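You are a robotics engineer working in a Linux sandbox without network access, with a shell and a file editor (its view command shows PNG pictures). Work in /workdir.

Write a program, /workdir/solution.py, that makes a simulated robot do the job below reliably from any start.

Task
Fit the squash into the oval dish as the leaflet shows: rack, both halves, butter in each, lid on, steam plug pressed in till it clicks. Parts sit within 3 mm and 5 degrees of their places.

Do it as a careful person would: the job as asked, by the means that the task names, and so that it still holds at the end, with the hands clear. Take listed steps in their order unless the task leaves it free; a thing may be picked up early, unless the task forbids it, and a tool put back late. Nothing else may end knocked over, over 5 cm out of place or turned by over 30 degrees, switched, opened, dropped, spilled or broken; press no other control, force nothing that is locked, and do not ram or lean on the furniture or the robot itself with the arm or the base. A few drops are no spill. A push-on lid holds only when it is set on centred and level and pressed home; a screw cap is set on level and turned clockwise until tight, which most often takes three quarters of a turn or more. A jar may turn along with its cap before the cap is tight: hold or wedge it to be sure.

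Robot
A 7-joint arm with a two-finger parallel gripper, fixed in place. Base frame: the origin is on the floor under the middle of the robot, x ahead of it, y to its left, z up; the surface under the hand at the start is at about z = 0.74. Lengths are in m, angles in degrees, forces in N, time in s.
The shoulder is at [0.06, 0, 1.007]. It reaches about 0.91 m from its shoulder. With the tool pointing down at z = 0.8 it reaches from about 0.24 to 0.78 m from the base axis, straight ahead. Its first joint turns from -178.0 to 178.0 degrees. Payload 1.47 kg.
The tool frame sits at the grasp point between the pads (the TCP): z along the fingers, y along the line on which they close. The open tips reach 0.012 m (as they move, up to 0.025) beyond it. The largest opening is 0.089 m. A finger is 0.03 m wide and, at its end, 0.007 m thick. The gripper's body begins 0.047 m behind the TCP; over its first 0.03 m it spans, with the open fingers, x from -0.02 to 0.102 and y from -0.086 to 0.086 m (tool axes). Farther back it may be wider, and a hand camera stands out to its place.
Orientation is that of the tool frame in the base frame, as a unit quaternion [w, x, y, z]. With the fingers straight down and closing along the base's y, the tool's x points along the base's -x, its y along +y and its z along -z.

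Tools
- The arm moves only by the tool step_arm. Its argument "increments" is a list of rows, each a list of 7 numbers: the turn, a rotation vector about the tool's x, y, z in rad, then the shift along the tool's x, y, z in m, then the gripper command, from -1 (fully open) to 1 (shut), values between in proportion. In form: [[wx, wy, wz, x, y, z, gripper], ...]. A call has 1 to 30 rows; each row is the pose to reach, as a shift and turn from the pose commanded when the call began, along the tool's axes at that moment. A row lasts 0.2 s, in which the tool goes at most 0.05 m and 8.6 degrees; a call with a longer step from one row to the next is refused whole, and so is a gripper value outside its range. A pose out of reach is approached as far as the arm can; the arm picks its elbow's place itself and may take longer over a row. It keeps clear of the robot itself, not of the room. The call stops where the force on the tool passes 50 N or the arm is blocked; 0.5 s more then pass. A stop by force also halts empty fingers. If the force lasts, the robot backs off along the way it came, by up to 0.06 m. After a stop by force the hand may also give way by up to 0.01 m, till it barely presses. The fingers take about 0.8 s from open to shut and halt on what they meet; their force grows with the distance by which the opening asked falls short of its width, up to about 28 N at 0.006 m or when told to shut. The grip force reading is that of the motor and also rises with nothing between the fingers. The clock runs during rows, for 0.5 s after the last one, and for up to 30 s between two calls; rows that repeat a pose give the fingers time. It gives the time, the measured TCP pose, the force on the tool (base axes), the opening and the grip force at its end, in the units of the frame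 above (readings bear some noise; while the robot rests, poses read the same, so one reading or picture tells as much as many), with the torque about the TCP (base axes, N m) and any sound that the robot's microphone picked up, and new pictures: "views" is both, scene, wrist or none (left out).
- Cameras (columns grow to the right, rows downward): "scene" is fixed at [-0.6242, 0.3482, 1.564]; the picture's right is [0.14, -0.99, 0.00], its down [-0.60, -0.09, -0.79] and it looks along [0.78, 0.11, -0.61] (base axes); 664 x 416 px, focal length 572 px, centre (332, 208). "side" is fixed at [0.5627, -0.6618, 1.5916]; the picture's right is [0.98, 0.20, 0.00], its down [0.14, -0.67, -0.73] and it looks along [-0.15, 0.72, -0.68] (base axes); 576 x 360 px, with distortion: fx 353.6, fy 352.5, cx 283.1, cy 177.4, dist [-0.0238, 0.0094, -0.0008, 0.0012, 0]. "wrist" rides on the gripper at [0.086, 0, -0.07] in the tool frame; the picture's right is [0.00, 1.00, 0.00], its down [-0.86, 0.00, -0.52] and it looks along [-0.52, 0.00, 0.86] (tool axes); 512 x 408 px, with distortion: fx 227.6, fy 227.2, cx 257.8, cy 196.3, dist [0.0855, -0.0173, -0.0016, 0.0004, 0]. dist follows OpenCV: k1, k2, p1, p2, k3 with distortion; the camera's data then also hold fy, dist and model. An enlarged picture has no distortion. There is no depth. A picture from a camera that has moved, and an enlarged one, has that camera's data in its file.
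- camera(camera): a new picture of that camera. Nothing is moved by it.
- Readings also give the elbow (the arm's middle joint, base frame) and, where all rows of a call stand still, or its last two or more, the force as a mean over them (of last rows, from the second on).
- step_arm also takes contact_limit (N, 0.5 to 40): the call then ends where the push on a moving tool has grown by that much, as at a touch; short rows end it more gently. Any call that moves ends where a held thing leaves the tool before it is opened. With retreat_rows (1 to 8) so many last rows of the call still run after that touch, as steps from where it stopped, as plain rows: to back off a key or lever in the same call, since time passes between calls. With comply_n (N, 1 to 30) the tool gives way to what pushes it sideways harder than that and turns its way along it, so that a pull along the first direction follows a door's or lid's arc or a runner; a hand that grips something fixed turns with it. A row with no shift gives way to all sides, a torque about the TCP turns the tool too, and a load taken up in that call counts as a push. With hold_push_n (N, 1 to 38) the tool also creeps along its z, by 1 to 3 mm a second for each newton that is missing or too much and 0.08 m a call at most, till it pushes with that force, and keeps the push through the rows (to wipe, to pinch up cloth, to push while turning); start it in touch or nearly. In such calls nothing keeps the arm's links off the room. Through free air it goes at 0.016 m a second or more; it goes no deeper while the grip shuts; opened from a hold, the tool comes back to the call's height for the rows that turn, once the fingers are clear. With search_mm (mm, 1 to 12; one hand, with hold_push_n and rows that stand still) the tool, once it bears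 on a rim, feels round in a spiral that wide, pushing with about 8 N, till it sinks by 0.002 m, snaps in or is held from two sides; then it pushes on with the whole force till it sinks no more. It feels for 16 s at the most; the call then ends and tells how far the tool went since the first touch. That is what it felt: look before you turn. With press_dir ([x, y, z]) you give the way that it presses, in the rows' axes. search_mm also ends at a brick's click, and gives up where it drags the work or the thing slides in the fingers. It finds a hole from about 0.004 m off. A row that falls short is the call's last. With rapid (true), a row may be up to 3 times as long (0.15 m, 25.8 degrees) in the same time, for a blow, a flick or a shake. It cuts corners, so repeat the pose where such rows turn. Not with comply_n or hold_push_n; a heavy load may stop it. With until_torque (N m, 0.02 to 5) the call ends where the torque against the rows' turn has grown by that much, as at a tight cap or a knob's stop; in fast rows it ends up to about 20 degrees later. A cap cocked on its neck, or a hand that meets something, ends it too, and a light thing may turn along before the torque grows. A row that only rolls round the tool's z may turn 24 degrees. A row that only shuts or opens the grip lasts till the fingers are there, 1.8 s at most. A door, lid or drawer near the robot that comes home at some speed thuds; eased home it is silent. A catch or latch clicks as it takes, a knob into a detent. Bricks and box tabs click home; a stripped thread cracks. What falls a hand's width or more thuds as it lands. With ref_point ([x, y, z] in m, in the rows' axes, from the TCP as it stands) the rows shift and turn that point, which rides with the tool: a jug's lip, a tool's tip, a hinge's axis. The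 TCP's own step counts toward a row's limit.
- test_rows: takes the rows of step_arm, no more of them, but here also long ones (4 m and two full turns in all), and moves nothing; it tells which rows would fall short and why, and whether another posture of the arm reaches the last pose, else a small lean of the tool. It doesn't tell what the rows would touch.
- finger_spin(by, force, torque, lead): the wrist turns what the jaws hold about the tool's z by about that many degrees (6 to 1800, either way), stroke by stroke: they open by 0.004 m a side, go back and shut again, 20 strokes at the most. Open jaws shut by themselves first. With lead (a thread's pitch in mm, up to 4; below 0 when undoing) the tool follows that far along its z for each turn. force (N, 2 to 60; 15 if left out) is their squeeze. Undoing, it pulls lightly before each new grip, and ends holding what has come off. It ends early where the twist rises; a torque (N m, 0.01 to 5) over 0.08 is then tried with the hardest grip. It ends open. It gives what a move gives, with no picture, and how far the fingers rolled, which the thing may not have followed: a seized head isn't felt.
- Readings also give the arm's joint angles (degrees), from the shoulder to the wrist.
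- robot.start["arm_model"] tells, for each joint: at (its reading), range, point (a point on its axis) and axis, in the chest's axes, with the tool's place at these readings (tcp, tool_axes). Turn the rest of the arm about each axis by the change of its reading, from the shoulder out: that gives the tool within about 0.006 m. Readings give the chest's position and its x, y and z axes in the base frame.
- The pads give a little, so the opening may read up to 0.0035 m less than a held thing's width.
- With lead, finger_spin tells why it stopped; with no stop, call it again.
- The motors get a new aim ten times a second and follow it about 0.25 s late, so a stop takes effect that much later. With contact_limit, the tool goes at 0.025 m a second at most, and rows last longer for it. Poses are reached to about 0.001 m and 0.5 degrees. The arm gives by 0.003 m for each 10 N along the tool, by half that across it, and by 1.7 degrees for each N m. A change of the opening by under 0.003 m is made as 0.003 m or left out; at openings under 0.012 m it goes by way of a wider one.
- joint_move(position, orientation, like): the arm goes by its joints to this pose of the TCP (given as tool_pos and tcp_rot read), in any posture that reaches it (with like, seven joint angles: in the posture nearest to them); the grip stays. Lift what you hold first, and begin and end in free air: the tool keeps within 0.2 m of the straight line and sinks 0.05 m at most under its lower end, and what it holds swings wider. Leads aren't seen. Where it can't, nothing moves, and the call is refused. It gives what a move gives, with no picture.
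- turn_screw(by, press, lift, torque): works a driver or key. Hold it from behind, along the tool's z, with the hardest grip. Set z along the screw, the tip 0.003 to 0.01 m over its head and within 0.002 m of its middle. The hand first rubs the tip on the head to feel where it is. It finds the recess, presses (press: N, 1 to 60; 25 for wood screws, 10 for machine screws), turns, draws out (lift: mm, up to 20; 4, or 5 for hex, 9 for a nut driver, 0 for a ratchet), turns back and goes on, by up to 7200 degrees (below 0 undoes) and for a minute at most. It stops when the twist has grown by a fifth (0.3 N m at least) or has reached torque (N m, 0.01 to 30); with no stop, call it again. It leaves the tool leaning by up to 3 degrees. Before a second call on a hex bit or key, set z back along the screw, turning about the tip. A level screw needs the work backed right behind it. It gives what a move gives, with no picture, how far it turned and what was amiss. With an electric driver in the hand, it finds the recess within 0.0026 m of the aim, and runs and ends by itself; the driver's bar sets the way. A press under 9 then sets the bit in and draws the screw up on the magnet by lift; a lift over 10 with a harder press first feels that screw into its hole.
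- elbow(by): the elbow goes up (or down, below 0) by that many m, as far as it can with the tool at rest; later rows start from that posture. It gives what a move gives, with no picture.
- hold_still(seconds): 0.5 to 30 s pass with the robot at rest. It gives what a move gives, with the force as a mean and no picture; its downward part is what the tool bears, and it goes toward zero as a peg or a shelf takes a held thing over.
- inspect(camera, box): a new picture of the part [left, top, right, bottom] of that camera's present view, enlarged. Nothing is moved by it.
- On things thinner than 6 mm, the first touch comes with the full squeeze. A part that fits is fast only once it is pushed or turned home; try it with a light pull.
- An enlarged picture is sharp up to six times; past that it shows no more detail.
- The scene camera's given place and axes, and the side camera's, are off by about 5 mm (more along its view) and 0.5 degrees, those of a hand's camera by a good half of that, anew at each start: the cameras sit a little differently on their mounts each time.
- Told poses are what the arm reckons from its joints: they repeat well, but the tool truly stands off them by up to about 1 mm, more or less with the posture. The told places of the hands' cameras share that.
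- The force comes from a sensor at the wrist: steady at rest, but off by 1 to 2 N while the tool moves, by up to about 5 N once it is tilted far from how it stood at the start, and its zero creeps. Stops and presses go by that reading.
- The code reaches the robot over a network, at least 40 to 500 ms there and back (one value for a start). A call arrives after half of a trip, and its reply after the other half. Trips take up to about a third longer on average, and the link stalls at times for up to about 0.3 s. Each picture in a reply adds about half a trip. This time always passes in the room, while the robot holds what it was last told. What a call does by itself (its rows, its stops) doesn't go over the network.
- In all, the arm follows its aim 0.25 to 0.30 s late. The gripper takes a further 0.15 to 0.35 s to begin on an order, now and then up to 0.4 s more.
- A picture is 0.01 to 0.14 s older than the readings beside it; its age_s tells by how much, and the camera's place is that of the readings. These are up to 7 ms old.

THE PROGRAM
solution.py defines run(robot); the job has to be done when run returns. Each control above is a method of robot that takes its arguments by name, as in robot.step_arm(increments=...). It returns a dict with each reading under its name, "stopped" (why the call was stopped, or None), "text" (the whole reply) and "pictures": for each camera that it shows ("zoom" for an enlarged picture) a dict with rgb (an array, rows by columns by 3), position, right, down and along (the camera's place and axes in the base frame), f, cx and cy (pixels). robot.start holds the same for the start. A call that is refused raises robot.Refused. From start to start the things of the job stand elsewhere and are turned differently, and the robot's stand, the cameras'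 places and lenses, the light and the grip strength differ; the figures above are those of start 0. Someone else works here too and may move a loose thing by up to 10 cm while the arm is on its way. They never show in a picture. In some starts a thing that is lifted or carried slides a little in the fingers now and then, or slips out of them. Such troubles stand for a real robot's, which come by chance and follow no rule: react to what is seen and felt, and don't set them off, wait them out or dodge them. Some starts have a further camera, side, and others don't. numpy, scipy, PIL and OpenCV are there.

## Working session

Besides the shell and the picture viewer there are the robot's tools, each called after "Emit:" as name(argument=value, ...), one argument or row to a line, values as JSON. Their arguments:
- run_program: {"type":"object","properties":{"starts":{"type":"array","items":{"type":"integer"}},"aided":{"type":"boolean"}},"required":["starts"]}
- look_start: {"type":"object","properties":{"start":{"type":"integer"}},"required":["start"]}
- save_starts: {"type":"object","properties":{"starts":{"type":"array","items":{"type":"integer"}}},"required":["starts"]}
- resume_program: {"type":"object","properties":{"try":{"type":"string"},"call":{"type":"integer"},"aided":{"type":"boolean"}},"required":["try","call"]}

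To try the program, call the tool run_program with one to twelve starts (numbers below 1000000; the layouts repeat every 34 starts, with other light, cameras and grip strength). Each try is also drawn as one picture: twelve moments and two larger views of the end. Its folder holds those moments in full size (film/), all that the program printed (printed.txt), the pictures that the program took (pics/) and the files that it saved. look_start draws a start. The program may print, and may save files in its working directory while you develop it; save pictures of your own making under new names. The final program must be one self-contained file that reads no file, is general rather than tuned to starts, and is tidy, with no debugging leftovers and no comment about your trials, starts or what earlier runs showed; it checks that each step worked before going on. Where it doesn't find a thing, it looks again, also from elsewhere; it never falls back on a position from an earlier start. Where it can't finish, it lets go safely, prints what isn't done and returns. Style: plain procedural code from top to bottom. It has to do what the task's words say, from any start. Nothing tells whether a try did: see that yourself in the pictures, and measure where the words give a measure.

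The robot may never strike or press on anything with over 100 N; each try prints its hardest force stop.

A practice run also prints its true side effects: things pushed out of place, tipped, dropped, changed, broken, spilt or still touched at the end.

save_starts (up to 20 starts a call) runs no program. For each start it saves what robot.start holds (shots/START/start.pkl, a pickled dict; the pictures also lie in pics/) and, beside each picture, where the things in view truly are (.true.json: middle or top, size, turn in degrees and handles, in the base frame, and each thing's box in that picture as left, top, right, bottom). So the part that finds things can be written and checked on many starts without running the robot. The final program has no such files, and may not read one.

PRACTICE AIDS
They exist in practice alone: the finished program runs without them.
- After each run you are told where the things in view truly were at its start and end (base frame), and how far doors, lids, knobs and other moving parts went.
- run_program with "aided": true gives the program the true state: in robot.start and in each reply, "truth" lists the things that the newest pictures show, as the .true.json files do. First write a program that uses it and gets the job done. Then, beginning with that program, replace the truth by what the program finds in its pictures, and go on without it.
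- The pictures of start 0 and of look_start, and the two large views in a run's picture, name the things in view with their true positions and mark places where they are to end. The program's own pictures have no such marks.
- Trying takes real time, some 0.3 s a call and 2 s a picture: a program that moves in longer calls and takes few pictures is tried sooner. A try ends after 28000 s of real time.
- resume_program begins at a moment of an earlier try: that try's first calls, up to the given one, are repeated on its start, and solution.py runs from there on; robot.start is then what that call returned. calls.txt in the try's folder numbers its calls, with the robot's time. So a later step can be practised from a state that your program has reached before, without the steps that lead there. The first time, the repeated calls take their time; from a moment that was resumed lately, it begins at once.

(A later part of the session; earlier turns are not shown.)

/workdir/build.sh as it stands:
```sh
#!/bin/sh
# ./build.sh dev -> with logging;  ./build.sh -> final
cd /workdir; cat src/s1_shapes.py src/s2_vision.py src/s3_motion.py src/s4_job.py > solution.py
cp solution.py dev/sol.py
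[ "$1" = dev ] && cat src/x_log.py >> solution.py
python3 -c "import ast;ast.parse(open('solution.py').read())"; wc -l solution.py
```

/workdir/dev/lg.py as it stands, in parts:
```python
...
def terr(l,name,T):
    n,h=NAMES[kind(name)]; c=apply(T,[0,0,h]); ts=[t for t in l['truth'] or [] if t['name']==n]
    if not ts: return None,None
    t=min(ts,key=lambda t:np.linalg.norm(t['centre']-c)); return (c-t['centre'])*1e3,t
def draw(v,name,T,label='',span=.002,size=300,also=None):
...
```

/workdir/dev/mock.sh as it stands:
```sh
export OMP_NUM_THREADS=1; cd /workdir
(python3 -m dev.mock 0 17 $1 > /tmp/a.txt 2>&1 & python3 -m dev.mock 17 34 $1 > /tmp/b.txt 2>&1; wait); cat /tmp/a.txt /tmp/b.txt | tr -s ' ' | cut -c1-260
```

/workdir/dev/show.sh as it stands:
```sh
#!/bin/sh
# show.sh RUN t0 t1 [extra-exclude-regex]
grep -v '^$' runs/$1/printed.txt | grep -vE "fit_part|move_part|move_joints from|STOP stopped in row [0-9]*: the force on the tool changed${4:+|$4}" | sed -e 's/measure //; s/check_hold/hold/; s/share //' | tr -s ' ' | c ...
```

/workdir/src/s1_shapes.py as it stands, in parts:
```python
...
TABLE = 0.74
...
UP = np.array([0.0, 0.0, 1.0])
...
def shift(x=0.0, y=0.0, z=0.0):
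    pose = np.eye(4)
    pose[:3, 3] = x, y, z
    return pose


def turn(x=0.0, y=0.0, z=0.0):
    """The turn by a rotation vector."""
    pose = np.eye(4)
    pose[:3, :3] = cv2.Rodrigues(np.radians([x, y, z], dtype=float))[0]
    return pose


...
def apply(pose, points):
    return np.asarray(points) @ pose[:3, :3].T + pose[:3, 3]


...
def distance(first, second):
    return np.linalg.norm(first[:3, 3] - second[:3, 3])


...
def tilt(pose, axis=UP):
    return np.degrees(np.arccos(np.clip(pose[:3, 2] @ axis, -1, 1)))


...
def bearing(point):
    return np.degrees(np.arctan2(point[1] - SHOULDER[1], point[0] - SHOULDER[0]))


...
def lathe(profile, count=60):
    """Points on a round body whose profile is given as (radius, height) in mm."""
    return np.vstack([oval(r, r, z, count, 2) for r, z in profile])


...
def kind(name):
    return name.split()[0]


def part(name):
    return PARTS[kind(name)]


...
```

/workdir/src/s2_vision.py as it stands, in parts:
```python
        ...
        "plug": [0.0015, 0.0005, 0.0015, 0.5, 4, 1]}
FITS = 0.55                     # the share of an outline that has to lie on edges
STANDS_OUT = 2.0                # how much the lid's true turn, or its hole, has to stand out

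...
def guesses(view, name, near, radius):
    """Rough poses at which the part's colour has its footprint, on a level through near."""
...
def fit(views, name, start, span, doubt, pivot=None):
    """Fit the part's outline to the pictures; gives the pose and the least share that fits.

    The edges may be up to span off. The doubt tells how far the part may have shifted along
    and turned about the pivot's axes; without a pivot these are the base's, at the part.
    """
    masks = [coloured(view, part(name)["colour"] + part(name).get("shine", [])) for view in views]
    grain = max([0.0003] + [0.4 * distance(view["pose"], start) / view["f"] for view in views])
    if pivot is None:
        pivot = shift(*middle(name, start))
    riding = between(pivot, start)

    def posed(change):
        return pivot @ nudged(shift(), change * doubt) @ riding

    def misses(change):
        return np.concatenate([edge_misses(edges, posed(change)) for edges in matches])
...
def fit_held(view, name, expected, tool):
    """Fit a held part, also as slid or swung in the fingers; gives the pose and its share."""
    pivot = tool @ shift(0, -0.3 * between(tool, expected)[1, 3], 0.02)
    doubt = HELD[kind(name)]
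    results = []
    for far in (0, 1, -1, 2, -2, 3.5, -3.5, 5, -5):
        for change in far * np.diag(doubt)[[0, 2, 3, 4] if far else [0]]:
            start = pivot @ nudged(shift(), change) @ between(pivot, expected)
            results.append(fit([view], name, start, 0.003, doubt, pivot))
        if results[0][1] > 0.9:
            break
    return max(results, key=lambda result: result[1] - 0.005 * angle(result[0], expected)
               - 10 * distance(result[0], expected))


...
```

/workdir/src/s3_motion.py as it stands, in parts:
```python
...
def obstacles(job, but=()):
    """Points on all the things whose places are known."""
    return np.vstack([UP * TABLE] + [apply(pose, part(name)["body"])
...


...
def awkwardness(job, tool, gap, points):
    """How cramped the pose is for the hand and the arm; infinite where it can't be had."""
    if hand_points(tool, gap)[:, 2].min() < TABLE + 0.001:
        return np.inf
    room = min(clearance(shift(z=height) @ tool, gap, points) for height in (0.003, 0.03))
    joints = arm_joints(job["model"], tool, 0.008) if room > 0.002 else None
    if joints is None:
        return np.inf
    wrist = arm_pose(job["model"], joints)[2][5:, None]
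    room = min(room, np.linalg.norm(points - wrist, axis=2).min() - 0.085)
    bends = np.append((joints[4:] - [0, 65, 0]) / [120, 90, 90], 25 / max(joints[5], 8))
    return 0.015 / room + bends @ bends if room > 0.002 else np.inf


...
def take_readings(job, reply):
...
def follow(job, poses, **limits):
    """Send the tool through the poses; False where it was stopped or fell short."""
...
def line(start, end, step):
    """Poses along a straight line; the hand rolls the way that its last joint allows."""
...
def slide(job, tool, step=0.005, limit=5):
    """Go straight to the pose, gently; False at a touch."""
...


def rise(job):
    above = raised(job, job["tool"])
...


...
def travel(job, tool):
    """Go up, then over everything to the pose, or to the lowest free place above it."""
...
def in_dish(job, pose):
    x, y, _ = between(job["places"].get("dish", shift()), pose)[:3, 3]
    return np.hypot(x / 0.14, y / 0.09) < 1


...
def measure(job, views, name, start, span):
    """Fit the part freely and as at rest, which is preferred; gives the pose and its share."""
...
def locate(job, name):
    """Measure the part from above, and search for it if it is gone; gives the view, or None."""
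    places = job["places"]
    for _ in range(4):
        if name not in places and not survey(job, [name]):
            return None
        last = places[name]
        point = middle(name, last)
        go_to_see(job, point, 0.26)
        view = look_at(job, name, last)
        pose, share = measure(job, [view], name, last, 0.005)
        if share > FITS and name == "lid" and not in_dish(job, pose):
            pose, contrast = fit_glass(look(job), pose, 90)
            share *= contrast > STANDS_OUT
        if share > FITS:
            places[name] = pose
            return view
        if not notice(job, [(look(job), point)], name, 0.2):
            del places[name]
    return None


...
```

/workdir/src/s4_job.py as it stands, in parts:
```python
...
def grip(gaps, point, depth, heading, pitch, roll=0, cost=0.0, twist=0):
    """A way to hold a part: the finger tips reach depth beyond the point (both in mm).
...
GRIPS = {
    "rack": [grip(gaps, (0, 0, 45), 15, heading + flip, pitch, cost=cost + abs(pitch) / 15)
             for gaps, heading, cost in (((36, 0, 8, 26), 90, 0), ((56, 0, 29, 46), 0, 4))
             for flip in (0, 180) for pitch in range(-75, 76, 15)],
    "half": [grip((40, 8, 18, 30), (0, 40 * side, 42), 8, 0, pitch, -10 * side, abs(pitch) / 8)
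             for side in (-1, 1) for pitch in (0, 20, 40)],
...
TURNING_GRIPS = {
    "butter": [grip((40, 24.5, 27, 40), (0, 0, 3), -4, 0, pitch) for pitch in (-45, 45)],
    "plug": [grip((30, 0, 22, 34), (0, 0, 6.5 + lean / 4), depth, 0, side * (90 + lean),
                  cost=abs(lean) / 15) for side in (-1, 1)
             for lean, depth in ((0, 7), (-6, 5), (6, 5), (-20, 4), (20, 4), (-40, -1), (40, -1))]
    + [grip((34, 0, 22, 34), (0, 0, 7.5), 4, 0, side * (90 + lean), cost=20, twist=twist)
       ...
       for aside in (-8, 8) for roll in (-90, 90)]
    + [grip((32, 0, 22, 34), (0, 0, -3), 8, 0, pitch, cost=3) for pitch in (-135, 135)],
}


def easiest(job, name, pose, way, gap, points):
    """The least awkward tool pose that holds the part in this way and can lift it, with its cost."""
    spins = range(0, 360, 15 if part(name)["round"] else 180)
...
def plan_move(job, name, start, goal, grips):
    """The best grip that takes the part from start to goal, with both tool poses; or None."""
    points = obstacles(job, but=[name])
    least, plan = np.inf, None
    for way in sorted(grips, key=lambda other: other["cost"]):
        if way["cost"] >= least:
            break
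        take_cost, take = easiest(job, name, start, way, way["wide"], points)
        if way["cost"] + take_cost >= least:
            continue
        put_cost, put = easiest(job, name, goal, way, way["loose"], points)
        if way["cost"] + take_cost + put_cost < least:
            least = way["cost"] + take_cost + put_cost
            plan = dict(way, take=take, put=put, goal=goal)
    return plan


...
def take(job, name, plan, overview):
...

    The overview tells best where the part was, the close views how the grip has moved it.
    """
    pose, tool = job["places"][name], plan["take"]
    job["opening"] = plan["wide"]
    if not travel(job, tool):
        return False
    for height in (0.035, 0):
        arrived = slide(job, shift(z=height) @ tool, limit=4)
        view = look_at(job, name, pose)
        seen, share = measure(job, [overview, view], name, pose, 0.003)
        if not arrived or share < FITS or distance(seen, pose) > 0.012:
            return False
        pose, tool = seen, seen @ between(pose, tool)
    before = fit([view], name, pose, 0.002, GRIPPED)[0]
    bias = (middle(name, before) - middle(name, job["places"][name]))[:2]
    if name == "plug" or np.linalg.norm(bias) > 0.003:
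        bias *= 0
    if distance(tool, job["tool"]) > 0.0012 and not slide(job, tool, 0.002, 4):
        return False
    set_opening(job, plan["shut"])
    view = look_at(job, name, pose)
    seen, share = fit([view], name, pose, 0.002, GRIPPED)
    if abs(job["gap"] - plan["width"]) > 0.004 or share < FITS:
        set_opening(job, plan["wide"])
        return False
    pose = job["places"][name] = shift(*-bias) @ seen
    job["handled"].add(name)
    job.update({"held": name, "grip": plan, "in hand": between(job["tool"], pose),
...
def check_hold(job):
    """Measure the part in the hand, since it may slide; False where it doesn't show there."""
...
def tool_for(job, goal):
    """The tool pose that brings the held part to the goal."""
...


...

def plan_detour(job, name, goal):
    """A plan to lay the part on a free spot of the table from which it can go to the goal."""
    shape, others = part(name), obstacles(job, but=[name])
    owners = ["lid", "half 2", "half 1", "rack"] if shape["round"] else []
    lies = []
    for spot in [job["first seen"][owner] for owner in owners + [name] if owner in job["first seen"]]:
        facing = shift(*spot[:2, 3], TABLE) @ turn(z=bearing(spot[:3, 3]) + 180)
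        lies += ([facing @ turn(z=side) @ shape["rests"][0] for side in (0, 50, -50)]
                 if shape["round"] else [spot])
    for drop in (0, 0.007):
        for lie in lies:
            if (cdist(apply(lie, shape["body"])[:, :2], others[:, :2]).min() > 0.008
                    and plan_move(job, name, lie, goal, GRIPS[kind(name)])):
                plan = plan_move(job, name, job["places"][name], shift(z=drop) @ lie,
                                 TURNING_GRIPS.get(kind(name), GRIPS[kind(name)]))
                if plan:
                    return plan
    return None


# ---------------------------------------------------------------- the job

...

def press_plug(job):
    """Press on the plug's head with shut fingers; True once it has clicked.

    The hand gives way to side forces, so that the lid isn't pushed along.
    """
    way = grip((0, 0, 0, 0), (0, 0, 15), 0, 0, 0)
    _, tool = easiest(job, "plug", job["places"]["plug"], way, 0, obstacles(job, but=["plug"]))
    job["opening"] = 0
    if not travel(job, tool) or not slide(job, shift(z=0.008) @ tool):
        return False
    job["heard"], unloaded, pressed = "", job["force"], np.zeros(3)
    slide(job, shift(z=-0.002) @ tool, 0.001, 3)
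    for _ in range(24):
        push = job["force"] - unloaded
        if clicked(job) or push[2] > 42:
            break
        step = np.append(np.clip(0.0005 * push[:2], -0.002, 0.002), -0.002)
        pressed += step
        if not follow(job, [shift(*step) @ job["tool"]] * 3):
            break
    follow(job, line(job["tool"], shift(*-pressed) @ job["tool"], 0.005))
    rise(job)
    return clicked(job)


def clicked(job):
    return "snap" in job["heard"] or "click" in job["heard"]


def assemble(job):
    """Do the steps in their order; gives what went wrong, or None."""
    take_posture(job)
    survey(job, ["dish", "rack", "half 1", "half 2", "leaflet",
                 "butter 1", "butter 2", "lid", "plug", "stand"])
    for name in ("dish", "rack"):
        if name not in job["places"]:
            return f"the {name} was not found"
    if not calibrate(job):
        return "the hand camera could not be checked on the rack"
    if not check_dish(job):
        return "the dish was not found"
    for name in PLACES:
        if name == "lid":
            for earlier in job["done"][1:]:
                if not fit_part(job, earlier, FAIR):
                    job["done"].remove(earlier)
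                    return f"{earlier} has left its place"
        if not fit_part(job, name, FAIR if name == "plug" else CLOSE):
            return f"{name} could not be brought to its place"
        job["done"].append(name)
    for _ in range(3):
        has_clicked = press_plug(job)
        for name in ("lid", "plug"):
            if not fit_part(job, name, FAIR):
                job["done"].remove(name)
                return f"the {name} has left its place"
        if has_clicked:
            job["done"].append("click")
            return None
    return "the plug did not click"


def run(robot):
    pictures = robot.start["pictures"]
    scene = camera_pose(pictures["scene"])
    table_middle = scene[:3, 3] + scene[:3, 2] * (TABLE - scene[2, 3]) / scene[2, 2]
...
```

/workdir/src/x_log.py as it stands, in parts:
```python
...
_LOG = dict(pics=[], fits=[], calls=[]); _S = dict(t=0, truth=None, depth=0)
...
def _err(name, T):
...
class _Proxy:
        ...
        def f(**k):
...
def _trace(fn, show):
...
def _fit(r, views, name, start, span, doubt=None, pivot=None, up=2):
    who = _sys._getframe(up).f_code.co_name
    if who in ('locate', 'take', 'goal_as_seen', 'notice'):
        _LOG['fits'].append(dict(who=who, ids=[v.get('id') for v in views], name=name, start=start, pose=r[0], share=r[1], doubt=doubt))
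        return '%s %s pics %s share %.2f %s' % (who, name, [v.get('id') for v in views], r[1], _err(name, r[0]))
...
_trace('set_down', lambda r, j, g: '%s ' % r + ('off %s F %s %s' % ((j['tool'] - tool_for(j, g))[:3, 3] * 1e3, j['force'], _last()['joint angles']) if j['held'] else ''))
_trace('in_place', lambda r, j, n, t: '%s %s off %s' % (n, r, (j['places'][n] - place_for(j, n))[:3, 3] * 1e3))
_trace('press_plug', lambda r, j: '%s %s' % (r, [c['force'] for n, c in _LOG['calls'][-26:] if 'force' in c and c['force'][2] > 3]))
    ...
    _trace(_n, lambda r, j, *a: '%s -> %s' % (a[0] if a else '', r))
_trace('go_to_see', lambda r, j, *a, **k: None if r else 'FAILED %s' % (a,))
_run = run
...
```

View /tmp/m1.png

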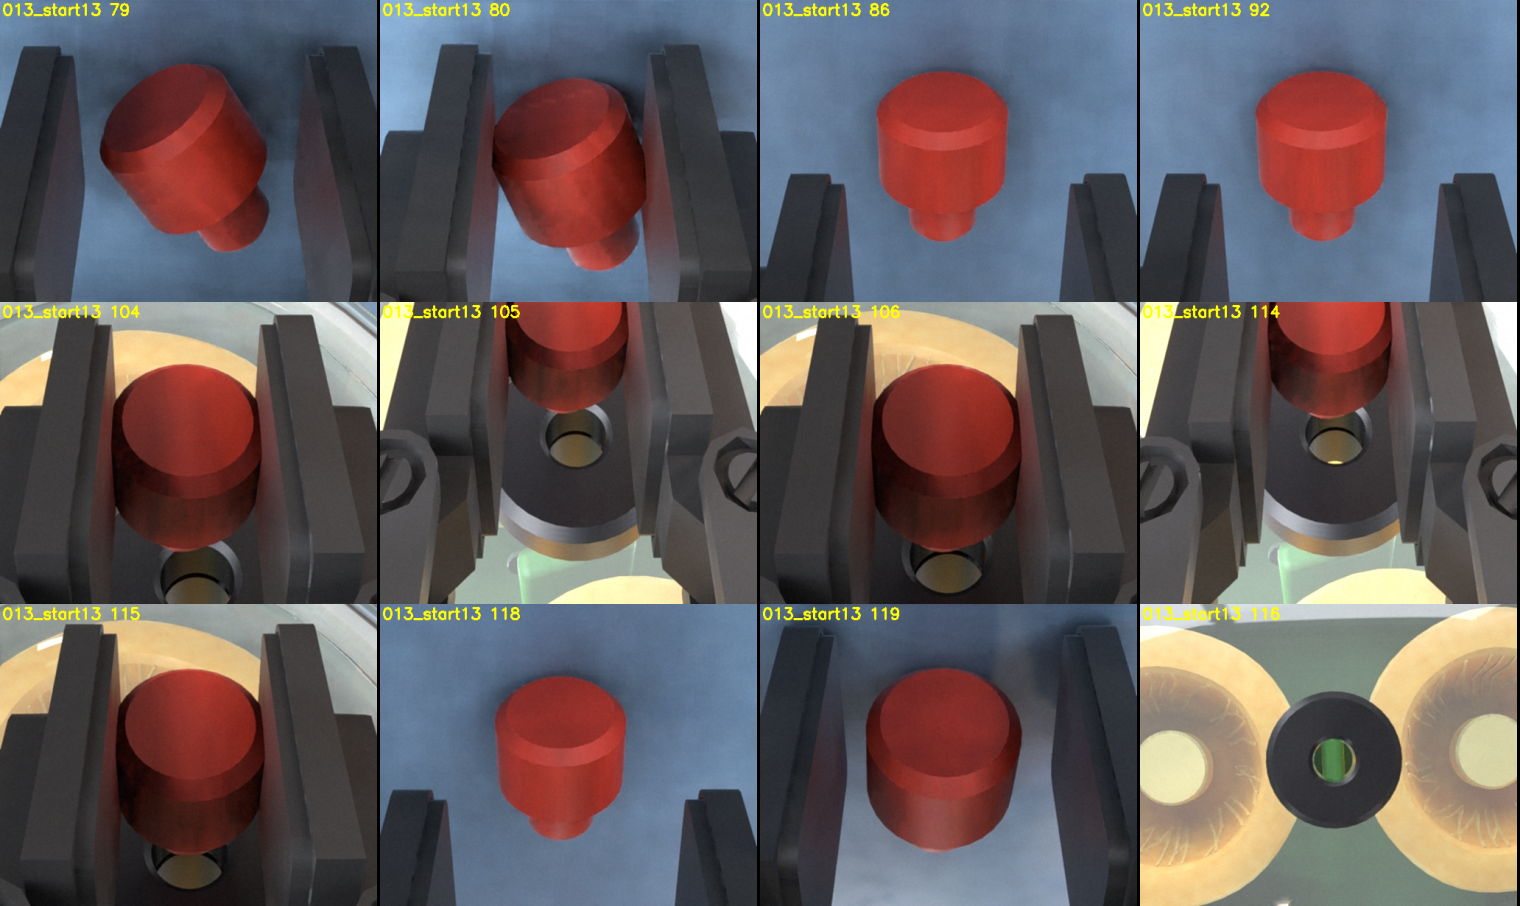

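```bash
cd /workdir && export OMP_NUM_THREADS=1 && for r in $(ls runs | grep ^013); do echo $r $(grep 'set_down' runs/$r/printed.txt | sed -E 's/.*set_down (.).*off \[ *[^ ]+ +[^ ]+ +([^] ]+).*/\1\2/'); done
cat src/s1_shapes.py src/s2_vision.py src/s3_motion.py src/s4_job.py > solution.py; cat >> solution.py <<'EOF'


def run(robot):
    np.set_printoptions(suppress=True, precision=1, linewidth=200)
    job = {"robot": robot, "opening": 0, "heard": ""}
    take_readings(job, robot.hold_still(seconds=0.5))
    top = job["tool"]
    def truth():
        print([(t['name'][:5], t['centre'], t['tilt']) for t in robot.camera(camera="wrist")["truth"] if t['name'] in ('steam plug', 'domed lid')])
    truth()
    for off in ((0, 0), (-0.0035, 0), (-0.0015, 0.0025), (-0.0015, -0.002)):
        print('off', off)
        follow(job, [shift(*off) @ top] * 2)
        goal = shift(*off, -0.012) @ top
        unloaded = job["force"]
        slide(job, goal, 0.001, 2.5)
        for _ in range(14):
            push = job["force"] - unloaded
            print((job["tool"] - goal)[:3, 3] * 1e3, push, end=' | ')
            if push[2] > 8 or job["tool"][2, 3] < goal[2, 3]:
                break
            step = np.append(np.clip(0.0003 * push[:2], -0.001, 0.001), -0.0007)
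            follow(job, [shift(*step) @ job["tool"]] * 2)
        print(); truth()
        follow(job, line(job["tool"], shift(z=0.012) @ job["tool"], 0.003))
EOF
```

```text
013_start1 T0.2 T0.4 T0.6 T-0. T-0. F6.7 T1.4 T-0.8
013_start13 T0.1 T0.6 T-0.6 T-0. T0.3 T2.4 T-0.1 T-0.9 F5.2 F3.4
013_start2 T1. T-0. T0.2 T-0.2 T-0.2 T-0.6 T-0.7
013_start3 F58. T0.5 T0.6 T0.7 T0. T-0.1 T0.2 T-1.1
013_start7 T0.1 T0.3 T-0. T0.2 T0.1 T-0. T-0.1 T-0.8
013_start8 T0.6 T0.8 T0.9 T-0.2 T-0.2 T-0. T-0.1 T-0.6
```

Emit:
resume_program(
  try="013_start13",
  call=273,
  aided=true,
)

```text
start 13: the program ran to its end; ended at 513 s after 48 calls; force stops 0; side effects: sq plug is still touched; picture: runs/014_start13/film.png
truly, at the start (base frame, m): oval dish middle [0.488, 0.389, 0.777], turned -45.0 degrees; steaming rack middle [0.739, 0.084, 0.77], turned 42.0 degrees; small squash half middle [0.564, 0.14, 0.765], turned 120.0 degrees; herb butter round middle [0.245, 0.471, 0.753], turned -56.0 degrees; small squash half middle [0.684, 0.261, 0.765], turned -155.0 degrees; herb butter round middle [0.286, 0.499, 0.753], turned -56.0 degrees; domed lid middle [0.143, 0.696, 0.77], turned 173.0 degrees; steam plug middle [0.565, 0.495, 0.751], turned -101.0 degrees
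truly, at the end (base frame, m): oval dish middle [0.488, 0.389, 0.777], turned -45.0 degrees; steaming rack middle [0.489, 0.388, 0.776], turned 135.0 degrees; small squash half middle [0.445, 0.431, 0.783], turned -166.0 degrees; herb butter round middle [0.446, 0.432, 0.787], turned 19.0 degrees; small squash half middle [0.532, 0.346, 0.783], turned -168.0 degrees; herb butter round middle [0.532, 0.347, 0.787], turned -56.0 degrees; domed lid middle [0.488, 0.39, 0.837], turned 134.0 degrees; steam plug middle [0.488, 0.386, 0.889], turned 108.0 degrees; plug stand middle [0.38, 0.574, 0.747], turned -45.0 degrees; squash leaflet middle [0.702, 0.565, 0.873], turned -45.0 degrees; butter saucer middle [0.265, 0.485, 0.744], turned 34.0 degrees
[('domed', [0.488, 0.39, 0.837], 0), ('steam', [0.49, 0.389, 0.887], 3)]
off (0, 0)
[-0.2  0.3  5. ] [0.2 0.  0.5] | [-0.2  0.4  4.9] [-0.2  0.   2.8] | [-0.3  0.4  4.8] [-0.3  0.3  2.9] | [-1.   1.1  3.4] [-1.6  1.   2.8] | [-1.   1.1  3.4] [-1.6  1.   2.9] | [-1.   1.1  0.9] [ 0.1  0.1 -0.2] | [-1.1  0.9  0.3] [0.2 0.2 0.4] | [-1.1  0.9  0.4] [0.1 0.3 0.3] | [-1.2  1.1 -0.8] [ 0.1 -0.2  0.3] | 
[('domed', [0.489, 0.39, 0.837], 0), ('steam', [0.489, 0.39, 0.875], 3)]
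off (-0.0035, 0)
[0.4 0.  5.5] [1.1 0.7 0.6] | [0.5 0.  5.4] [0.6 0.5 2.3] | [0.6 0.2 5.2] [0.8 0.4 3. ] | [1.2 0.6 4.6] [1.5 0.8 2.7] | [1.7 1.  3.8] [1.6 0.5 3. ] | [1.6 0.9 2. ] [-0.4  0.3  0.2] | [1.7 1.2 1.3] [-0.3  0.1  0.1] | [1.7 1.2 1.4] [-0.5  0.2  0. ] | [1.6 0.9 0.3] [-0.1  0.   0.1] | [ 1.8  1.1 -0.7] [-0.2  0.1  0.2] | 
[('domed', [0.488, 0.39, 0.837], 0), ('steam', [0.488, 0.39, 0.875], 2)]
off (-0.0015, 0.0025)
[ 0.  -0.8  3.6] [-0.2 -0.9  0.3] | [ 0.  -0.6  3.8] [-0.2 -0.2  0.2] | [ 0.  -0.9  3.3] [-0.7 -1.4  2.3] | [-0.6 -1.   2.2] [ 0.2 -0.9  0.5] | [-0.6 -1.   2.1] [-0.3 -0.3  0.5] | [-0.7 -1.   0.8] [ 0.3 -0.3  0.4] | [-0.7 -1.  -0.3] [ 0.1 -0.1  0.4] | 
[('domed', [0.488, 0.39, 0.837], 0), ('steam', [0.487, 0.391, 0.875], 2)]
off (-0.0015, -0.002)
[ 0.2 -0.3  6.3] [ 0.3 -0.6  0.8] | [ 0.2 -0.3  6.2] [-0.2 -0.5  2.7] | [ 0.2 -0.3  6.2] [-0.2 -0.5  2.7] | [ 0.4 -0.2  6.2] [-0.1 -0.7  3.8] | [ 0.3 -0.2  6.2] [0.3 0.7 5.3] | [ 0.3 -0.2  6.2] [0.2 0.7 5.4] | [ 0.3 -0.1  6.2] [-1.3 -1.   7.1] | [ 0.3 -0.2  6.2] [-0.5  0.4  8.5] | 
[('domed', [0.488, 0.39, 0.837], 0), ('steam', [0.488, 0.387, 0.882], 2)]
```

```bash
cd /workdir && export OMP_NUM_THREADS=1 && W=150 sh dev/show.sh 013_start1 285 420 'plan_move|locate dish|in_place' | head -44; grep -v '^$' runs/013_start3/printed.txt | awk '$1+0>=66 && $1+0<=71' | tr -s ' ' | cut -c1-200; grep -c 'take .* share' runs/013*/printed.txt | tr '\n' ' '; grep -hE 'measure take .* share 0.[0-7]' runs/013*/printed.txt | awk '{print $4,$(NF>0?0:0)}' | sed -E 's/^([a-z]+) .*share ([0-9.]+).*/\1 \2/' | tr '\n' ';'
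```

```text
 286.7 locate butter 2 pics [69] 1.00 [459.5 299.4 787. ] tilt 0.0 ERR [-0.5 -0.6 0. ] ttilt 0
 291.9 locate lid pics [70] 0.83 [226.8 632.7 770.3] tilt 0.0 ERR [-0.2 -0.3 0.3] ttilt 0 dyaw -5.0
 291.9 fit_glass contrast 7.9 [226.8 632.7 770.3] tilt 0.0 ERR [-0.2 -0.3 0.3] ttilt 0 dyaw -1.5
 296.5 take lid pics [70, 72] 0.77 [226.7 632.7 770.3] tilt 0.0 ERR [-0.3 -0.3 0.3] ttilt 0 dyaw -1.5
 299.3 take lid pics [70, 73] 0.78 [226.8 632.8 770.2] tilt 0.0 ERR [-0.2 -0.2 0.2] ttilt 0 dyaw -1.5
 299.3 fit take lid pics [73] 0.76 [226.8 632.8 770.2] tilt 0.0 ERR [-0.2 -0.2 0.2] ttilt 0 dyaw -1.5
 301.8 fit take lid pics [74] 0.78 [227. 632.3 770.2] tilt 0.0 ERR [ 0. -0.7 -0.8] ttilt 0 dyaw -1.5
 301.8 fit_held 0.79 moved 0.3 mm 0.5 deg
 301.8 take lid True gap 0.0397 grip 27.4 call 190 [72.0, 46.0, 4.6, 76.4, -3.8, 57.7, 17.8]
 305.6 fit_held 0.82 moved 0.9 mm 0.9 deg
 305.6 hold True pic 75 gap 0.0397 [227. 632. 860.5] tilt 0.0 ERR [ 0. -1. -0.5] ttilt 0 dyaw -1.5 inhand [ 0. 0.7 68.7]
 311.3 fit_held 0.95 moved 1.3 mm 0.8 deg
 311.3 hold True pic 76 gap 0.0397 [492.8 348.7 860.1] tilt 0.9 ERR [-1.2 -1.3 -0.9] ttilt 0 dyaw -1.4 inhand [-1.2 0.1 68.8]
 311.3 fit goal_as_seen dish pics [77] 0.87 [494.3 349.4 776.9] tilt 0.1 ERR [-0.7 -0.6 -0.1] ttilt 0 dyaw 0.0
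 313.2 fit_held 0.99 moved 3.6 mm 0.1 deg
 313.2 hold True pic 78 gap 0.0397 [494. 349. 845.8] tilt 0.3 ERR [-1. -1. -0.2] ttilt 1 dyaw -6.4 inhand [-1.4 0.1 72.4]
 318.8 set_down False off [0.1 0.3 6.7] F [ 0.5 -0.2 -2.1] [43.2, 20.4, -5.0, 104.5, 2.5, 53.9, -17.7]
 332.9 put_back -> None
 349.0 locate lid pics [80] 0.85 [226.8 632.5 770.3] tilt 0.0 ERR [-0.2 -0.5 0.3] ttilt 0 dyaw -6.6
 349.0 fit_glass contrast 7.2 [226.8 632.5 770.3] tilt 0.0 ERR [-0.2 -0.5 0.3] ttilt 0 dyaw -1.6
 353.4 take lid pics [80, 82] 0.23 [226.8 632.5 770.3] tilt 0.0 ERR [-58.2 -56.5 0.3] ttilt 0 dyaw -1.6
 353.4 take lid False gap 0.06 grip 0.2 call 219 [73.6, 43.6, 2.3, 74.5, -1.6, 62.1, 11.8]
 366.7 locate lid pics [84] 0.00 [226.8 632.5 770.3] tilt 0.0 ERR [-58.2 -56.5 0.3] ttilt 0 dyaw -1.6
 366.7 fit_glass contrast 6.0 [285.1 687.7 766.2] tilt 3.8 ERR [ 0.1 -1.3 -3.8] ttilt 0 dyaw -1.0
 366.7 notice lid pics [85] 0.95 [285. 688.4 770.3] tilt 0.0 ERR [-0. -0.6 0.3] ttilt 0 dyaw -1.0
 369.0 locate lid pics [86] 0.82 [284.9 688.6 770.3] tilt 0.0 ERR [-0.1 -0.4 0.3] ttilt 0 dyaw -1.0
 369.0 fit_glass contrast 7.6 [284.9 688.6 770.3] tilt 0.0 ERR [-0.1 -0.4 0.3] ttilt 0 dyaw -1.5
 374.4 take lid pics [86, 88] 0.73 [285. 688.7 770.3] tilt 0.0 ERR [-0. -0.3 0.3] ttilt 0 dyaw -1.5
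 377.3 take lid pics [86, 89] 0.81 [285. 688.8 770.2] tilt 0.0 ERR [ 0. -0.2 0.2] ttilt 0 dyaw -1.5
 377.3 fit take lid pics [89] 0.79 [285.1 689.1 770.2] tilt 0.1 ERR [0.1 0.1 0.2] ttilt 0 dyaw -1.5
 379.4 fit take lid pics [90] 0.73 [285. 689. 770.2] tilt 0.1 ERR [-0. 0. -0.8] ttilt 0 dyaw -1.5
 379.4 fit_held 0.76 moved 0.5 mm 0.5 deg
 379.4 take lid True gap 0.0397 grip 28.1 call 238 [73.2, 50.5, -1.3, 72.7, -1.3, 43.0, 8.8]
 382.4 fit_held 0.77 moved 0.5 mm 0.5 deg
 382.4 hold True pic 91 gap 0.0397 [284.8 688. 859.9] tilt 0.1 ERR [-1.2 -1. -0.1] ttilt 0 dyaw -1.5 inhand [-12.5 -0.2 66.9]
 387.8 fit_held 0.95 moved 2.5 mm 1.4 deg
 387.8 hold True pic 92 gap 0.0397 [494.1 348. 857.7] tilt 1.6 ERR [ 0.1 -0. 0.7] ttilt 0 dyaw -4.3 inhand [-13.4 -0. 69.3]
 387.8 fit goal_as_seen dish pics [93] 0.97 [494.6 349.7 776.9] tilt 0.1 ERR [-0.4 -0.3 -0.1] ttilt 0 dyaw -0.1
 389.6 fit_held 0.96 moved 1.6 mm 0.2 deg
 389.6 hold True pic 94 gap 0.0397 [494.1 349.5 847.7] tilt 0.2 ERR [ 0.1 -0.5 -0.3] ttilt 1 dyaw -4.4 inhand [-14.7 0.2 70.3]
 394.5 set_down True off [-0.4 -0.3 1.4] F [ 0.1 -0.4 -4.2] [45.6, 14.8, -8.0, 117.2, 9.0, 36.7, -23.3]
 401.5 locate lid pics [95] 0.94 [494.3 349.6 837.3] tilt 0.0 ERR [-0.7 -0.4 0.3] ttilt 0 dyaw -3.2
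 404.5 locate plug pics [96] 1.00 [443.9 525.9 751. ] tilt 90.0 ERR [-0.1 -0.1 -0. ] ttilt 90
 412.9 take plug pics [96, 97] 0.99 [443.8 526. 750.9] tilt 90.0 ERR [-0.2 -0. -0.1] ttilt 90
 68.4 fit_held share 0.94 moved 1.2 mm 0.5 deg
 68.4 check_hold True pic 16 gap 0.0081 [509. 453.3 860.7] tilt 0.9 ERR [ 0. -0.7 -0.3] ttilt 1 dyaw -0.3 inhand [-11.5 -0.6 53.2]
 68.4 fit goal_as_seen dish pics [17] share 0.63 [509.6 452.4 777. ] tilt 0.0 ERR [ 6.6 5.4 -0. ] ttilt 0 dyaw -2.1
 70.7 call 42 STOP stopped in row 8: the force on the tool changed by as much as was asked; the commanded pos heard None F [-0.6, 0.1, 0.7] [0.5112, 0.4508, 0.8583]
 70.7 fit_held share 0.98 moved 0.5 mm 0.4 deg
 70.7 check_hold True pic 18 gap 0.0081 [509.1 452.9 834. ] tilt 0.4 ERR [ 0.1 -1.1 -1. ] ttilt 1 dyaw -0.4 inhand [-11.5 -0.6 53.2]
 70.7 set_down False off [-0.7 0.3 58. ] F [-0.6 0.1 0.7] [34.7, 37.7, 7.4, 83.7, 12.8, 57.8, -90.9]
runs/013_start1/printed.txt:37 runs/013_start13/printed.txt:46 runs/013_start2/printed.txt:28 runs/013_start3/printed.txt:32 runs/013_start7/printed.txt:32 runs/013_start8/printed.txt:32 half 0.78;half 0.67;half 0.78;half 0.74;lid 0.77;lid 0.78;lid 0.23;lid 0.73;plug 0.73;plug 0.53;plug 0.47;plug 0.79;plug 0.76;plug 0.79;half 0.79;half 0.78;half 0.79;plug 0.72;half 0.77;half 0.77;
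```

```bash
cd /workdir && export OMP_NUM_THREADS=1 && grep -hE '(notice|locate) dish' runs/013_start3/printed.txt | head -3 | tr -s ' ' | cut -c1-150; grep -hE 'locate dish' runs/01[023]*/printed.txt | sed -E 's/.*share ([0-9.]+).*/\1/' | sort | uniq -c | tr -s ' ' | tr '\n' ';'; echo; grep -hE 'notice dish' runs/01[023]*/printed.txt | sed -E 's/.*share ([0-9.]+).*ERR(.*)ttilt.*/\1 \2/' | tr -s ' ' | tr '\n' ';'; python3 - <<'EOF'
import sys; sys.path.insert(0,'/workdir')
from dev.lg import *
r='013_start3'; F=[f for f in LOG(r)['fits'] if f['name']=='dish'][:4]
cv2.imwrite('/tmp/m1.png',np.hstack([draw(V(r,f['ids'][0]),'dish',f['pose'],f['who']+' %.2f'%f['share'],size=380) for f in F]))
EOF
```

```text
 14.1 measure notice dish pics [2] share 1.00 [508.4 452.2 777. ] tilt 0.0 ERR [ 5.4 5.2 -0. ] ttilt 0 dyaw -2.0
 41.8 measure locate dish pics [10] share 0.64 [509.7 452.4 777. ] tilt 0.0 ERR [ 6.7 5.4 -0. ] ttilt 0 dyaw -2.5
 102.8 measure locate dish pics [19] share 1.00 [503.3 447.6 776.9] tilt 0.0 ERR [ 0.3 0.6 -0.1] ttilt 0 dyaw -0.4
 1 0.55; 1 0.57; 1 0.63; 1 0.64; 2 0.70; 1 0.71; 1 0.76; 1 0.77; 1 0.79; 1 0.80; 1 0.82; 1 0.83; 1 0.84; 1 0.86; 2 0.87; 105 1.00;
1.00 [1.6 1. 3.7] ;1.00 [ 2. -0.5 4.6] ;1.00 [1. 0.7 5. ] ;0.86 [-2.4 0.1 0. ] ;1.00 [ 1.8 -0.2 0. ] ;1.00 [ 1.6 -0.1 -0. ] ;1.00 [ 1.3 -2. 0. ] ;1.00 [-2.5 -0. 0. ] ;1.00 [ 0.2 -3.1 -0. ] ;1.00 [ 1.3 -2.1 0. ] ;1.00 [-0.8 1.1 -0. ] ;1.00 [ 5.4 5.2 -0. ] ;1.00 [4.3 3.1 0. ] ;1.00 [0.1 0.6 0. ] ;
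```

View /tmp/m1.png

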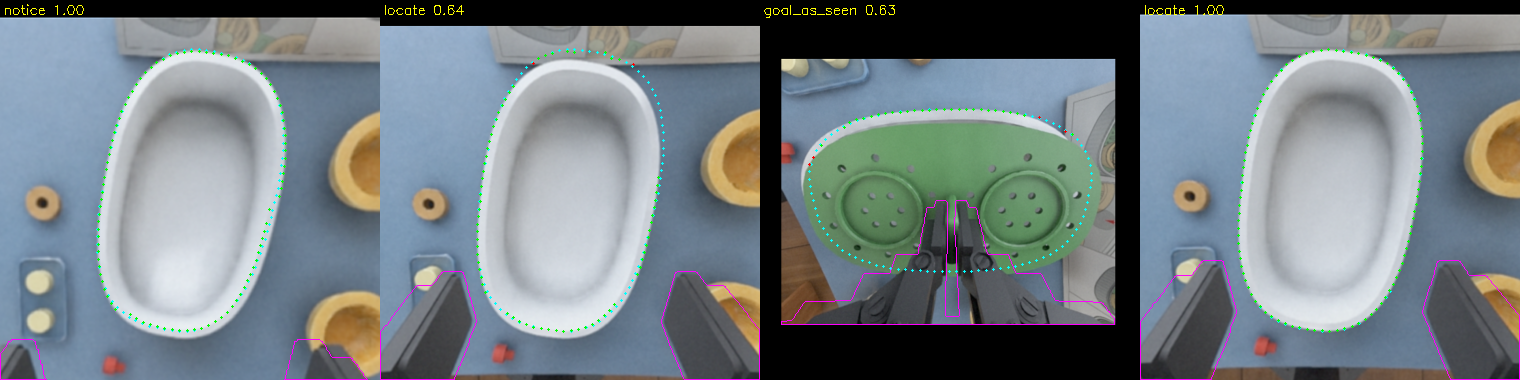

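```bash
cd /workdir && export OMP_NUM_THREADS=1 && cat > /tmp/e5.py <<'EOF'
import sys; sys.path.insert(0,'/workdir')
from dev.ed import *
rep('''        pose, share = measure(job, [view], name, last, 0.005)
        if share > FITS and name == "lid"''','''        pose, share = measure(job, [view], name, last, 0.005)
        if share < FITS_WELL:
            starts = [pose, *guesses(view, name, point - UP * part(name)["level"], 0.01)]
            starts += [shift(*aside) @ last for aside in lathe([(8, 0)], 6)]
            pose, share = max((measure(job, [view], name, start, 0.005) for start in starts),
                              key=lambda result: result[1] - 5 * distance(result[0], last))
        if share > FITS and name == "lid"''')
rep('''FITS = 0.55                     # the share of an outline that has to lie on edges
STANDS_OUT = 2.0   ''','''FITS, FITS_WELL = 0.55, 0.9     # shares of an outline that lie on edges
STANDS_OUT = 1.9   ''')
rep('results[0][1] > 0.9:','results[0][1] > FITS_WELL:')
rep('''    grain = max([0.0003] + [0.4 * distance(view["pose"], start) / view["f"] for view in views])
''','''    grain = max(0.4 * distance(view["pose"], start) / view["f"] for view in views)
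    grain = max(grain, 0.0003 if len(views) == 1 else 0.0005)
''')
rep('''        arrived = slide(job, shift(z=height) @ tool, limit=4)
        view = look_at''','''        slide(job, shift(z=height) @ tool, limit=4)
        arrived = distance(shift(z=height) @ tool, job["tool"]) < 0.003
        view = look_at''')
rep('''    if distance(tool, job["tool"]) > 0.0012 and not slide(job, tool, 0.002, 4):
        return False
''','''    tool[2, 3] = max(tool[2, 3], job["tool"][2, 3])
    if distance(tool, job["tool"]) > 0.0012 and not slide(job, tool, 0.002, 4):
        return False
''')
fn('set_down','''
def clicked(job):
    return "snap" in job["heard"] or "click" in job["heard"]


def press_down(job, depth, force, step):
    """Go down in small steps that give way to side forces; True once the depth is reached.

    At the force, or at a click, the hand eases off instead.
    """
    unloaded, floor, pressed = job["force"], job["tool"][2, 3] - depth + 0.0015, np.zeros(3)
    job["heard"] = ""
    slide(job, shift(z=-depth) @ job["tool"], 0.001, 2.5)
    while job["tool"][2, 3] > floor:
        push = job["force"] - unloaded
        move = np.append(np.clip(0.0004 * push[:2], -step, step), -step)
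        if (clicked(job) or push[2] > force or pressed[2] < -0.045
                or not follow(job, [shift(*move) @ job["tool"]] * 3)):
            follow(job, line(job["tool"], shift(*-pressed) @ job["tool"], 0.005))
            return False
        pressed += move
    return True


def set_down(job, goal):
    """Lower the held part to the goal; False where it is lost or meets something too early."""
    for offset in [shift()] + FEELING.get(job["held"], []) * in_dish(job, goal):
        arrived = slide(job, shift(z=0.012) @ tool_for(job, goal @ offset), limit=4)
        if not check_hold(job) or not arrived:
            return False
        tool = tool_for(job, goal @ offset)
        if distance(shift(z=0.012) @ tool, job["tool"]) > 0.001:
            slide(job, shift(z=0.012) @ tool, 0.002, 4)
        for limit in (2.5, 4):
            slide(job, shift(z=-0.001) @ tool, 0.001, limit)
            short = job["tool"][2, 3] - tool[2, 3]
            if short < 0.0025:
                return True
        if job["held"] == "plug" and press_down(job, short, 6, 0.0008):
            return True
        follow(job, [shift(z=0.012) @ tool] * 2)
    return False
''')
fn('press_plug','''
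def press_plug(job):
    """Press on the plug's head with shut fingers; True once it has clicked."""
    way = grip((0, 0, 0, 0), (0, 0, 15), 0, 0, 0)
    _, tool = easiest(job, "plug", job["places"]["plug"], way, 0, obstacles(job, but=["plug"]))
    job["opening"] = 0
    if not travel(job, tool) or not slide(job, shift(z=0.008) @ tool):
        return False
    press_down(job, 0.018, 42, 0.002)
    rise(job)
    return clicked(job)
''')
s=open('src/s4_job.py').read(); d='''def clicked(job):
    return "snap" in job["heard"] or "click" in job["heard"]


def assemble'''
assert d in s; open('src/s4_job.py','w').write(s.replace(d,'def assemble'))
rep('''    return np.hypot(x / 0.14, y / 0.09) < 1''','''    return bool(np.hypot(x / 0.14, y / 0.09) < 1)''')
rep('''for pitch in (-135, 135)],
}
''','''for pitch in (-135, 135)],
}
# Where the lid or the plug comes down on a rim, its seat is felt for at these offsets.
FEELING = {"lid": [turn(z=4), turn(z=-4)],
           "plug": [shift(*aside) for aside in lathe([(3, 0)], 6)]}
''')
rep('''            plan = dict(way, take=take, put=put, goal=goal)''','''            plan = dict(way, take=take, put=put, goal=goal, cost=least)''')
fn('plan_detour','''
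def plan_detour(job, name, goal):
    """A plan to lay the part on a free spot of the table from which it goes best to the goal."""
    shape, others = part(name), obstacles(job, but=[name])
    lies = [job["first seen"][name]]
    if shape["round"]:
        spots = [pose[:3, 3] for owner, pose in job["first seen"].items()
                 if owner == name or kind(owner) in ("rack", "half", "lid")]
        lies = [shift(*spot[:2], TABLE) @ turn(z=bearing(spot) + side) @ shape["rests"][0]
                for spot in spots for side in (130, 180, 230)]
    onward = [(plan_move(job, name, lie, goal, GRIPS[kind(name)]), lie) for lie in lies
              if cdist(apply(lie, shape["body"])[:, :2], others[:, :2]).min() > 0.008]
    onward = sorted((option for option in onward if option[0]), key=lambda other: other[0]["cost"])
    for drop in (0, 0.007):
        for _, lie in onward:
            plan = plan_move(job, name, job["places"][name], shift(z=drop) @ lie,
                             TURNING_GRIPS.get(kind(name), GRIPS[kind(name)]))
            if plan:
                return plan
    return None
''')
rep('''    bends = np.append((joints[4:] - [0, 65, 0]) / [120, 90, 90], 25 / max(joints[5], 8))
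''','''    bends = np.append((joints[4:] - [0, 65, 0]) / [120, 90, 90],
                      [35, 25] / np.maximum(joints[[3, 5]], 8))
''')
rep("_trace('in_place',","_trace('press_down', lambda r, j, d, f, s: '%s depth %.1f F %s' % (r, d * 1e3, j['force']))\n_trace('in_place',")
rep("if who in ('locate', 'take', 'goal_as_seen', 'notice'):","if who in ('locate', 'take', 'goal_as_seen', 'notice'):  ")
rep("_trace('go_to_see',","_trace('locate', lambda r, j, n: None if r is None or np.allclose(j['places'][n][:3, 3], _LOG['fits'][-1]['pose'][:3, 3], atol=5e-4) else 'BETTER %s %s' % (n, _err(n, j['places'][n])))\n_trace('go_to_see',")
EOF
python3 /tmp/e5.py && ./build.sh dev && cat > /tmp/t11.py <<'EOF'
import sys; sys.path.insert(0,'/workdir')
from dev.lg import *
import dev.sol as S
for r in ['013_start13','013_start3','013_start7','012_start0']:
    for f in LOG(r)['fits']:
        n=f['name']; l=E(r,f['ids'][-1]); job=dict(places=dict(l['places']),handled=set())
        if f['who']=='take' and len(f['ids'])==2 and f['share']<.8:
            p,s=measure(job,[V(r,i) for i in f['ids']],n,f['start'],.003); print(r,'take',n,f['ids'],'%.2f -> %.2f'%(f['share'],s),terr(l,n,p)[0])
        if f['who']=='locate' and f['share']<.9 and n!='lid':
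            v=V(r,f['ids'][0]); S.go_to_see=lambda *a:1; S.look=lambda *a:v; job['places'][n]=f['start']; S.notice=lambda *a:True
            t=time.time(); o=S.locate(job,n); print(r,'loc',n,f['ids'],'%.2f'%f['share'],terr(l,n,f['pose'])[0],o is not None,terr(l,n,job['places'][n])[0],'%.0f %.1fs'%(tilt(job['places'][n]),time.time()-t))
EOF
python3 /tmp/t11.py | tr -s ' ' | cut -c5-
```

```text
1430 solution.py
start13 loc butter 2 [51] 0.42 [-0.7 3.4 1. ] True [2.1 1.2 0. ] 0 0.5s
start13 take plug [77, 79] 0.73 -> 0.93 [ 2. 0.2 -0. ]
start13 take plug [85, 86] 0.53 -> 0.99 [ 2.7 -0.6 -0. ]
start13 take plug [88, 89] 0.47 -> 0.64 [ 2.7 -0.6 -0. ]
start13 take plug [99, 100] 0.79 -> 0.97 [ 2.1 -0.5 -1.4]
start13 take plug [99, 101] 0.76 -> 0.91 [ 2. -0.5 -1.1]
start13 take plug [117, 119] 0.79 -> 0.96 [ 1.7 -0.6 -1.3]
start3 loc dish [10] 0.64 [ 6.7 5.4 -0. ] True [-0.3 0.6 -0. ] 0 0.3s
start3 loc rack [29] 0.87 [-0.4 1. 0. ] True [-0.3 1.1 0. ] 0 0.3s
start3 take half 1 [30, 32] 0.78 -> 0.84 [-0.2 0.2 -0. ]
start3 take half 2 [40, 42] 0.79 -> 0.83 [-0.3 1. 0. ]
start3 loc butter 2 [60] 0.44 [-3.8 0.8 1. ] True [-0.2 0.2 0. ] 0 0.5s
start3 take plug [86, 88] 0.72 -> 0.88 [-0.1 0.8 -0. ]
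start7 loc rack [20] 0.86 [1.4 0.7 0.1] True [1.4 0.7 0.1] 0 0.3s
start7 take half 1 [21, 23] 0.80 -> 0.89 [0.7 0.1 0. ]
start7 take lid [65, 68] 0.80 -> 0.84 [0.5 0.7 0.3]
start7 loc plug [75] 0.39 [ 6. 5.9 -0. ] True [ 0.9 0.6 -0. ] 90 0.4s
start0 take half 1 [33, 35] 0.73 -> 0.84 [0.4 0.7 0. ]
start0 take half 2 [43, 45] 0.79 -> 0.85 [0.5 0.4 0. ]
start0 loc butter 1 [62] 0.76 [-0. 0.2 0. ] True [-0.4 -0.2 0. ] 0 0.0s
start0 loc butter 1 [75] 0.58 [-0.4 0. 0. ] True [-0.4 -0. 0. ] 0 0.0s
start0 loc dish [86] 0.57 [-0.7 0.7 -0. ] True [ 4.4 -0.4 -0.2] 4 0.3s
start0 loc dish [96] 0.55 [-0.6 0.9 -0. ] True [ 4.8 -0.7 -0. ] 4 0.2s
```

```bash
cd /workdir && sh dev/mock.sh | cut -c1-110
```

```text
0 Done t314 jm4 [ 83 68 129 10 115 59 20] room 74 ('rack', 0) arm 204 
1 Done t305 jm6 [ 98 49 139 20 129 78 35] room 71 (None, 6) arm 188 
2 Done t304 jm5 [ 90 57 116 19 133 73 31] room 58 (None, 2) arm 197 
3 Done t309 jm4 [ 75 56 129 19 126 93 50] room 38 ('rack', 0) arm 213 
4 Done t306 jm5 [ 49 67 94 12 116 63 21] room 103 ('rack', 0) arm 238 jm from -72 plug
5 Done t351 jm5 [ 98 44 117 35 114 80 31] room 72 ('rack', 0) arm 222 laid plug
6 Done t353 jm3 [ 71 56 110 14 117 64 30] room 64 ('lid', 5) arm 186 laid plug
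7 Done t337 jm4 [ 79 54 135 21 131 90 49] room 34 (None, 6) arm 173 laid plug
8 Done t359 jm6 [ 65 62 101 25 113 77 29] room 89 ('half 2', 2) arm 266 jm from 72 None laid plug
9 Done t308 jm3 [ 87 49 136 10 103 79 42] room 66 ('rack', 0) arm 235 
10 Not done: plug, click (plug could not be brought to its place). t647 jm5 [ 48 62 103 18 130 91 0] room 62 (
11 Done t321 jm6 [ 95 41 108 21 116 77 39] room 51 (None, 6) arm 171 
12 Done t343 jm4 [ 92 53 128 15 138 86 28] room 26 (None, 6) arm 152 laid plug
13 Done t334 jm4 [ 99 54 135 32 135 86 35] room 4 (None, 6) arm 143 laid plug
14 Done t351 jm6 [ 59 45 22 20 100 43 43] room 82 ('rack', 0) arm 206 jm from 88 None jm from 153 None laid pl
15 Done t310 jm5 [101 58 134 16 126 72 37] room 65 (None, 6) arm 184 
16 Done t341 jm5 [108 47 109 14 137 92 47] room 294 ('lid', 5) arm 434 laid plug
17 Done t348 jm4 [ 88 52 127 21 121 82 39] room 63 ('lid', 5) arm 251 laid plug
18 Done t340 jm5 [ 97 53 140 25 114 93 47] room 57 ('rack', 0) arm 227 laid plug
19 Done t306 jm5 [ 94 60 138 21 128 65 34] room 51 (None, 6) arm 178 
20 Done t307 jm5 [ 88 60 130 13 91 69 21] room 62 ('rack', 0) arm 232 
21 Done t304 jm5 [ 90 62 134 19 126 68 28] room 26 ('half 2', 2) arm 165 
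22 Done t350 jm5 [ 95 54 131 27 138 71 36] room 62 (None, 6) arm 197 laid plug
23 Done t347 jm4 [ 76 57 131 10 138 74 35] room 275 ('lid', 5) arm 392 laid plug
24 Done t345 jm5 [ 88 70 134 9 128 80 25] room 39 ('lid', 5) arm 226 laid plug
25 Done t314 jm5 [ 83 53 130 13 138 84 25] room 57 ('half 2', 2) arm 193 
26 Done t366 jm8 [ 60 60 129 22 115 82 41] room 20 (None, 6) arm 138 laid plug
27 Done t345 jm5 [ 87 57 126 19 133 74 28] room 51 ('half 2', 2) arm 236 laid plug
28 Done t345 jm3 [106 43 116 36 129 77 43] room 55 ('rack', 0) arm 195 laid plug
29 Done t306 jm6 [ 79 72 113 11 133 76 22] room 29 (None, 6) arm 150 
30 Done t354 jm4 [ 78 48 123 35 138 73 44] room 35 (None, 6) arm 159 laid plug
31 Done t346 jm5 [ 72 44 110 20 104 79 44] room 39 ('lid', 5) arm 223 laid plug
32 Done t348 jm4 [102 63 134 16 126 75 33] room 76 ('half 2', 2) arm 190 laid plug
33 Done t355 jm5 [ 85 61 134 21 129 75 32] room 84 (None, 6) arm 210 laid plug
```

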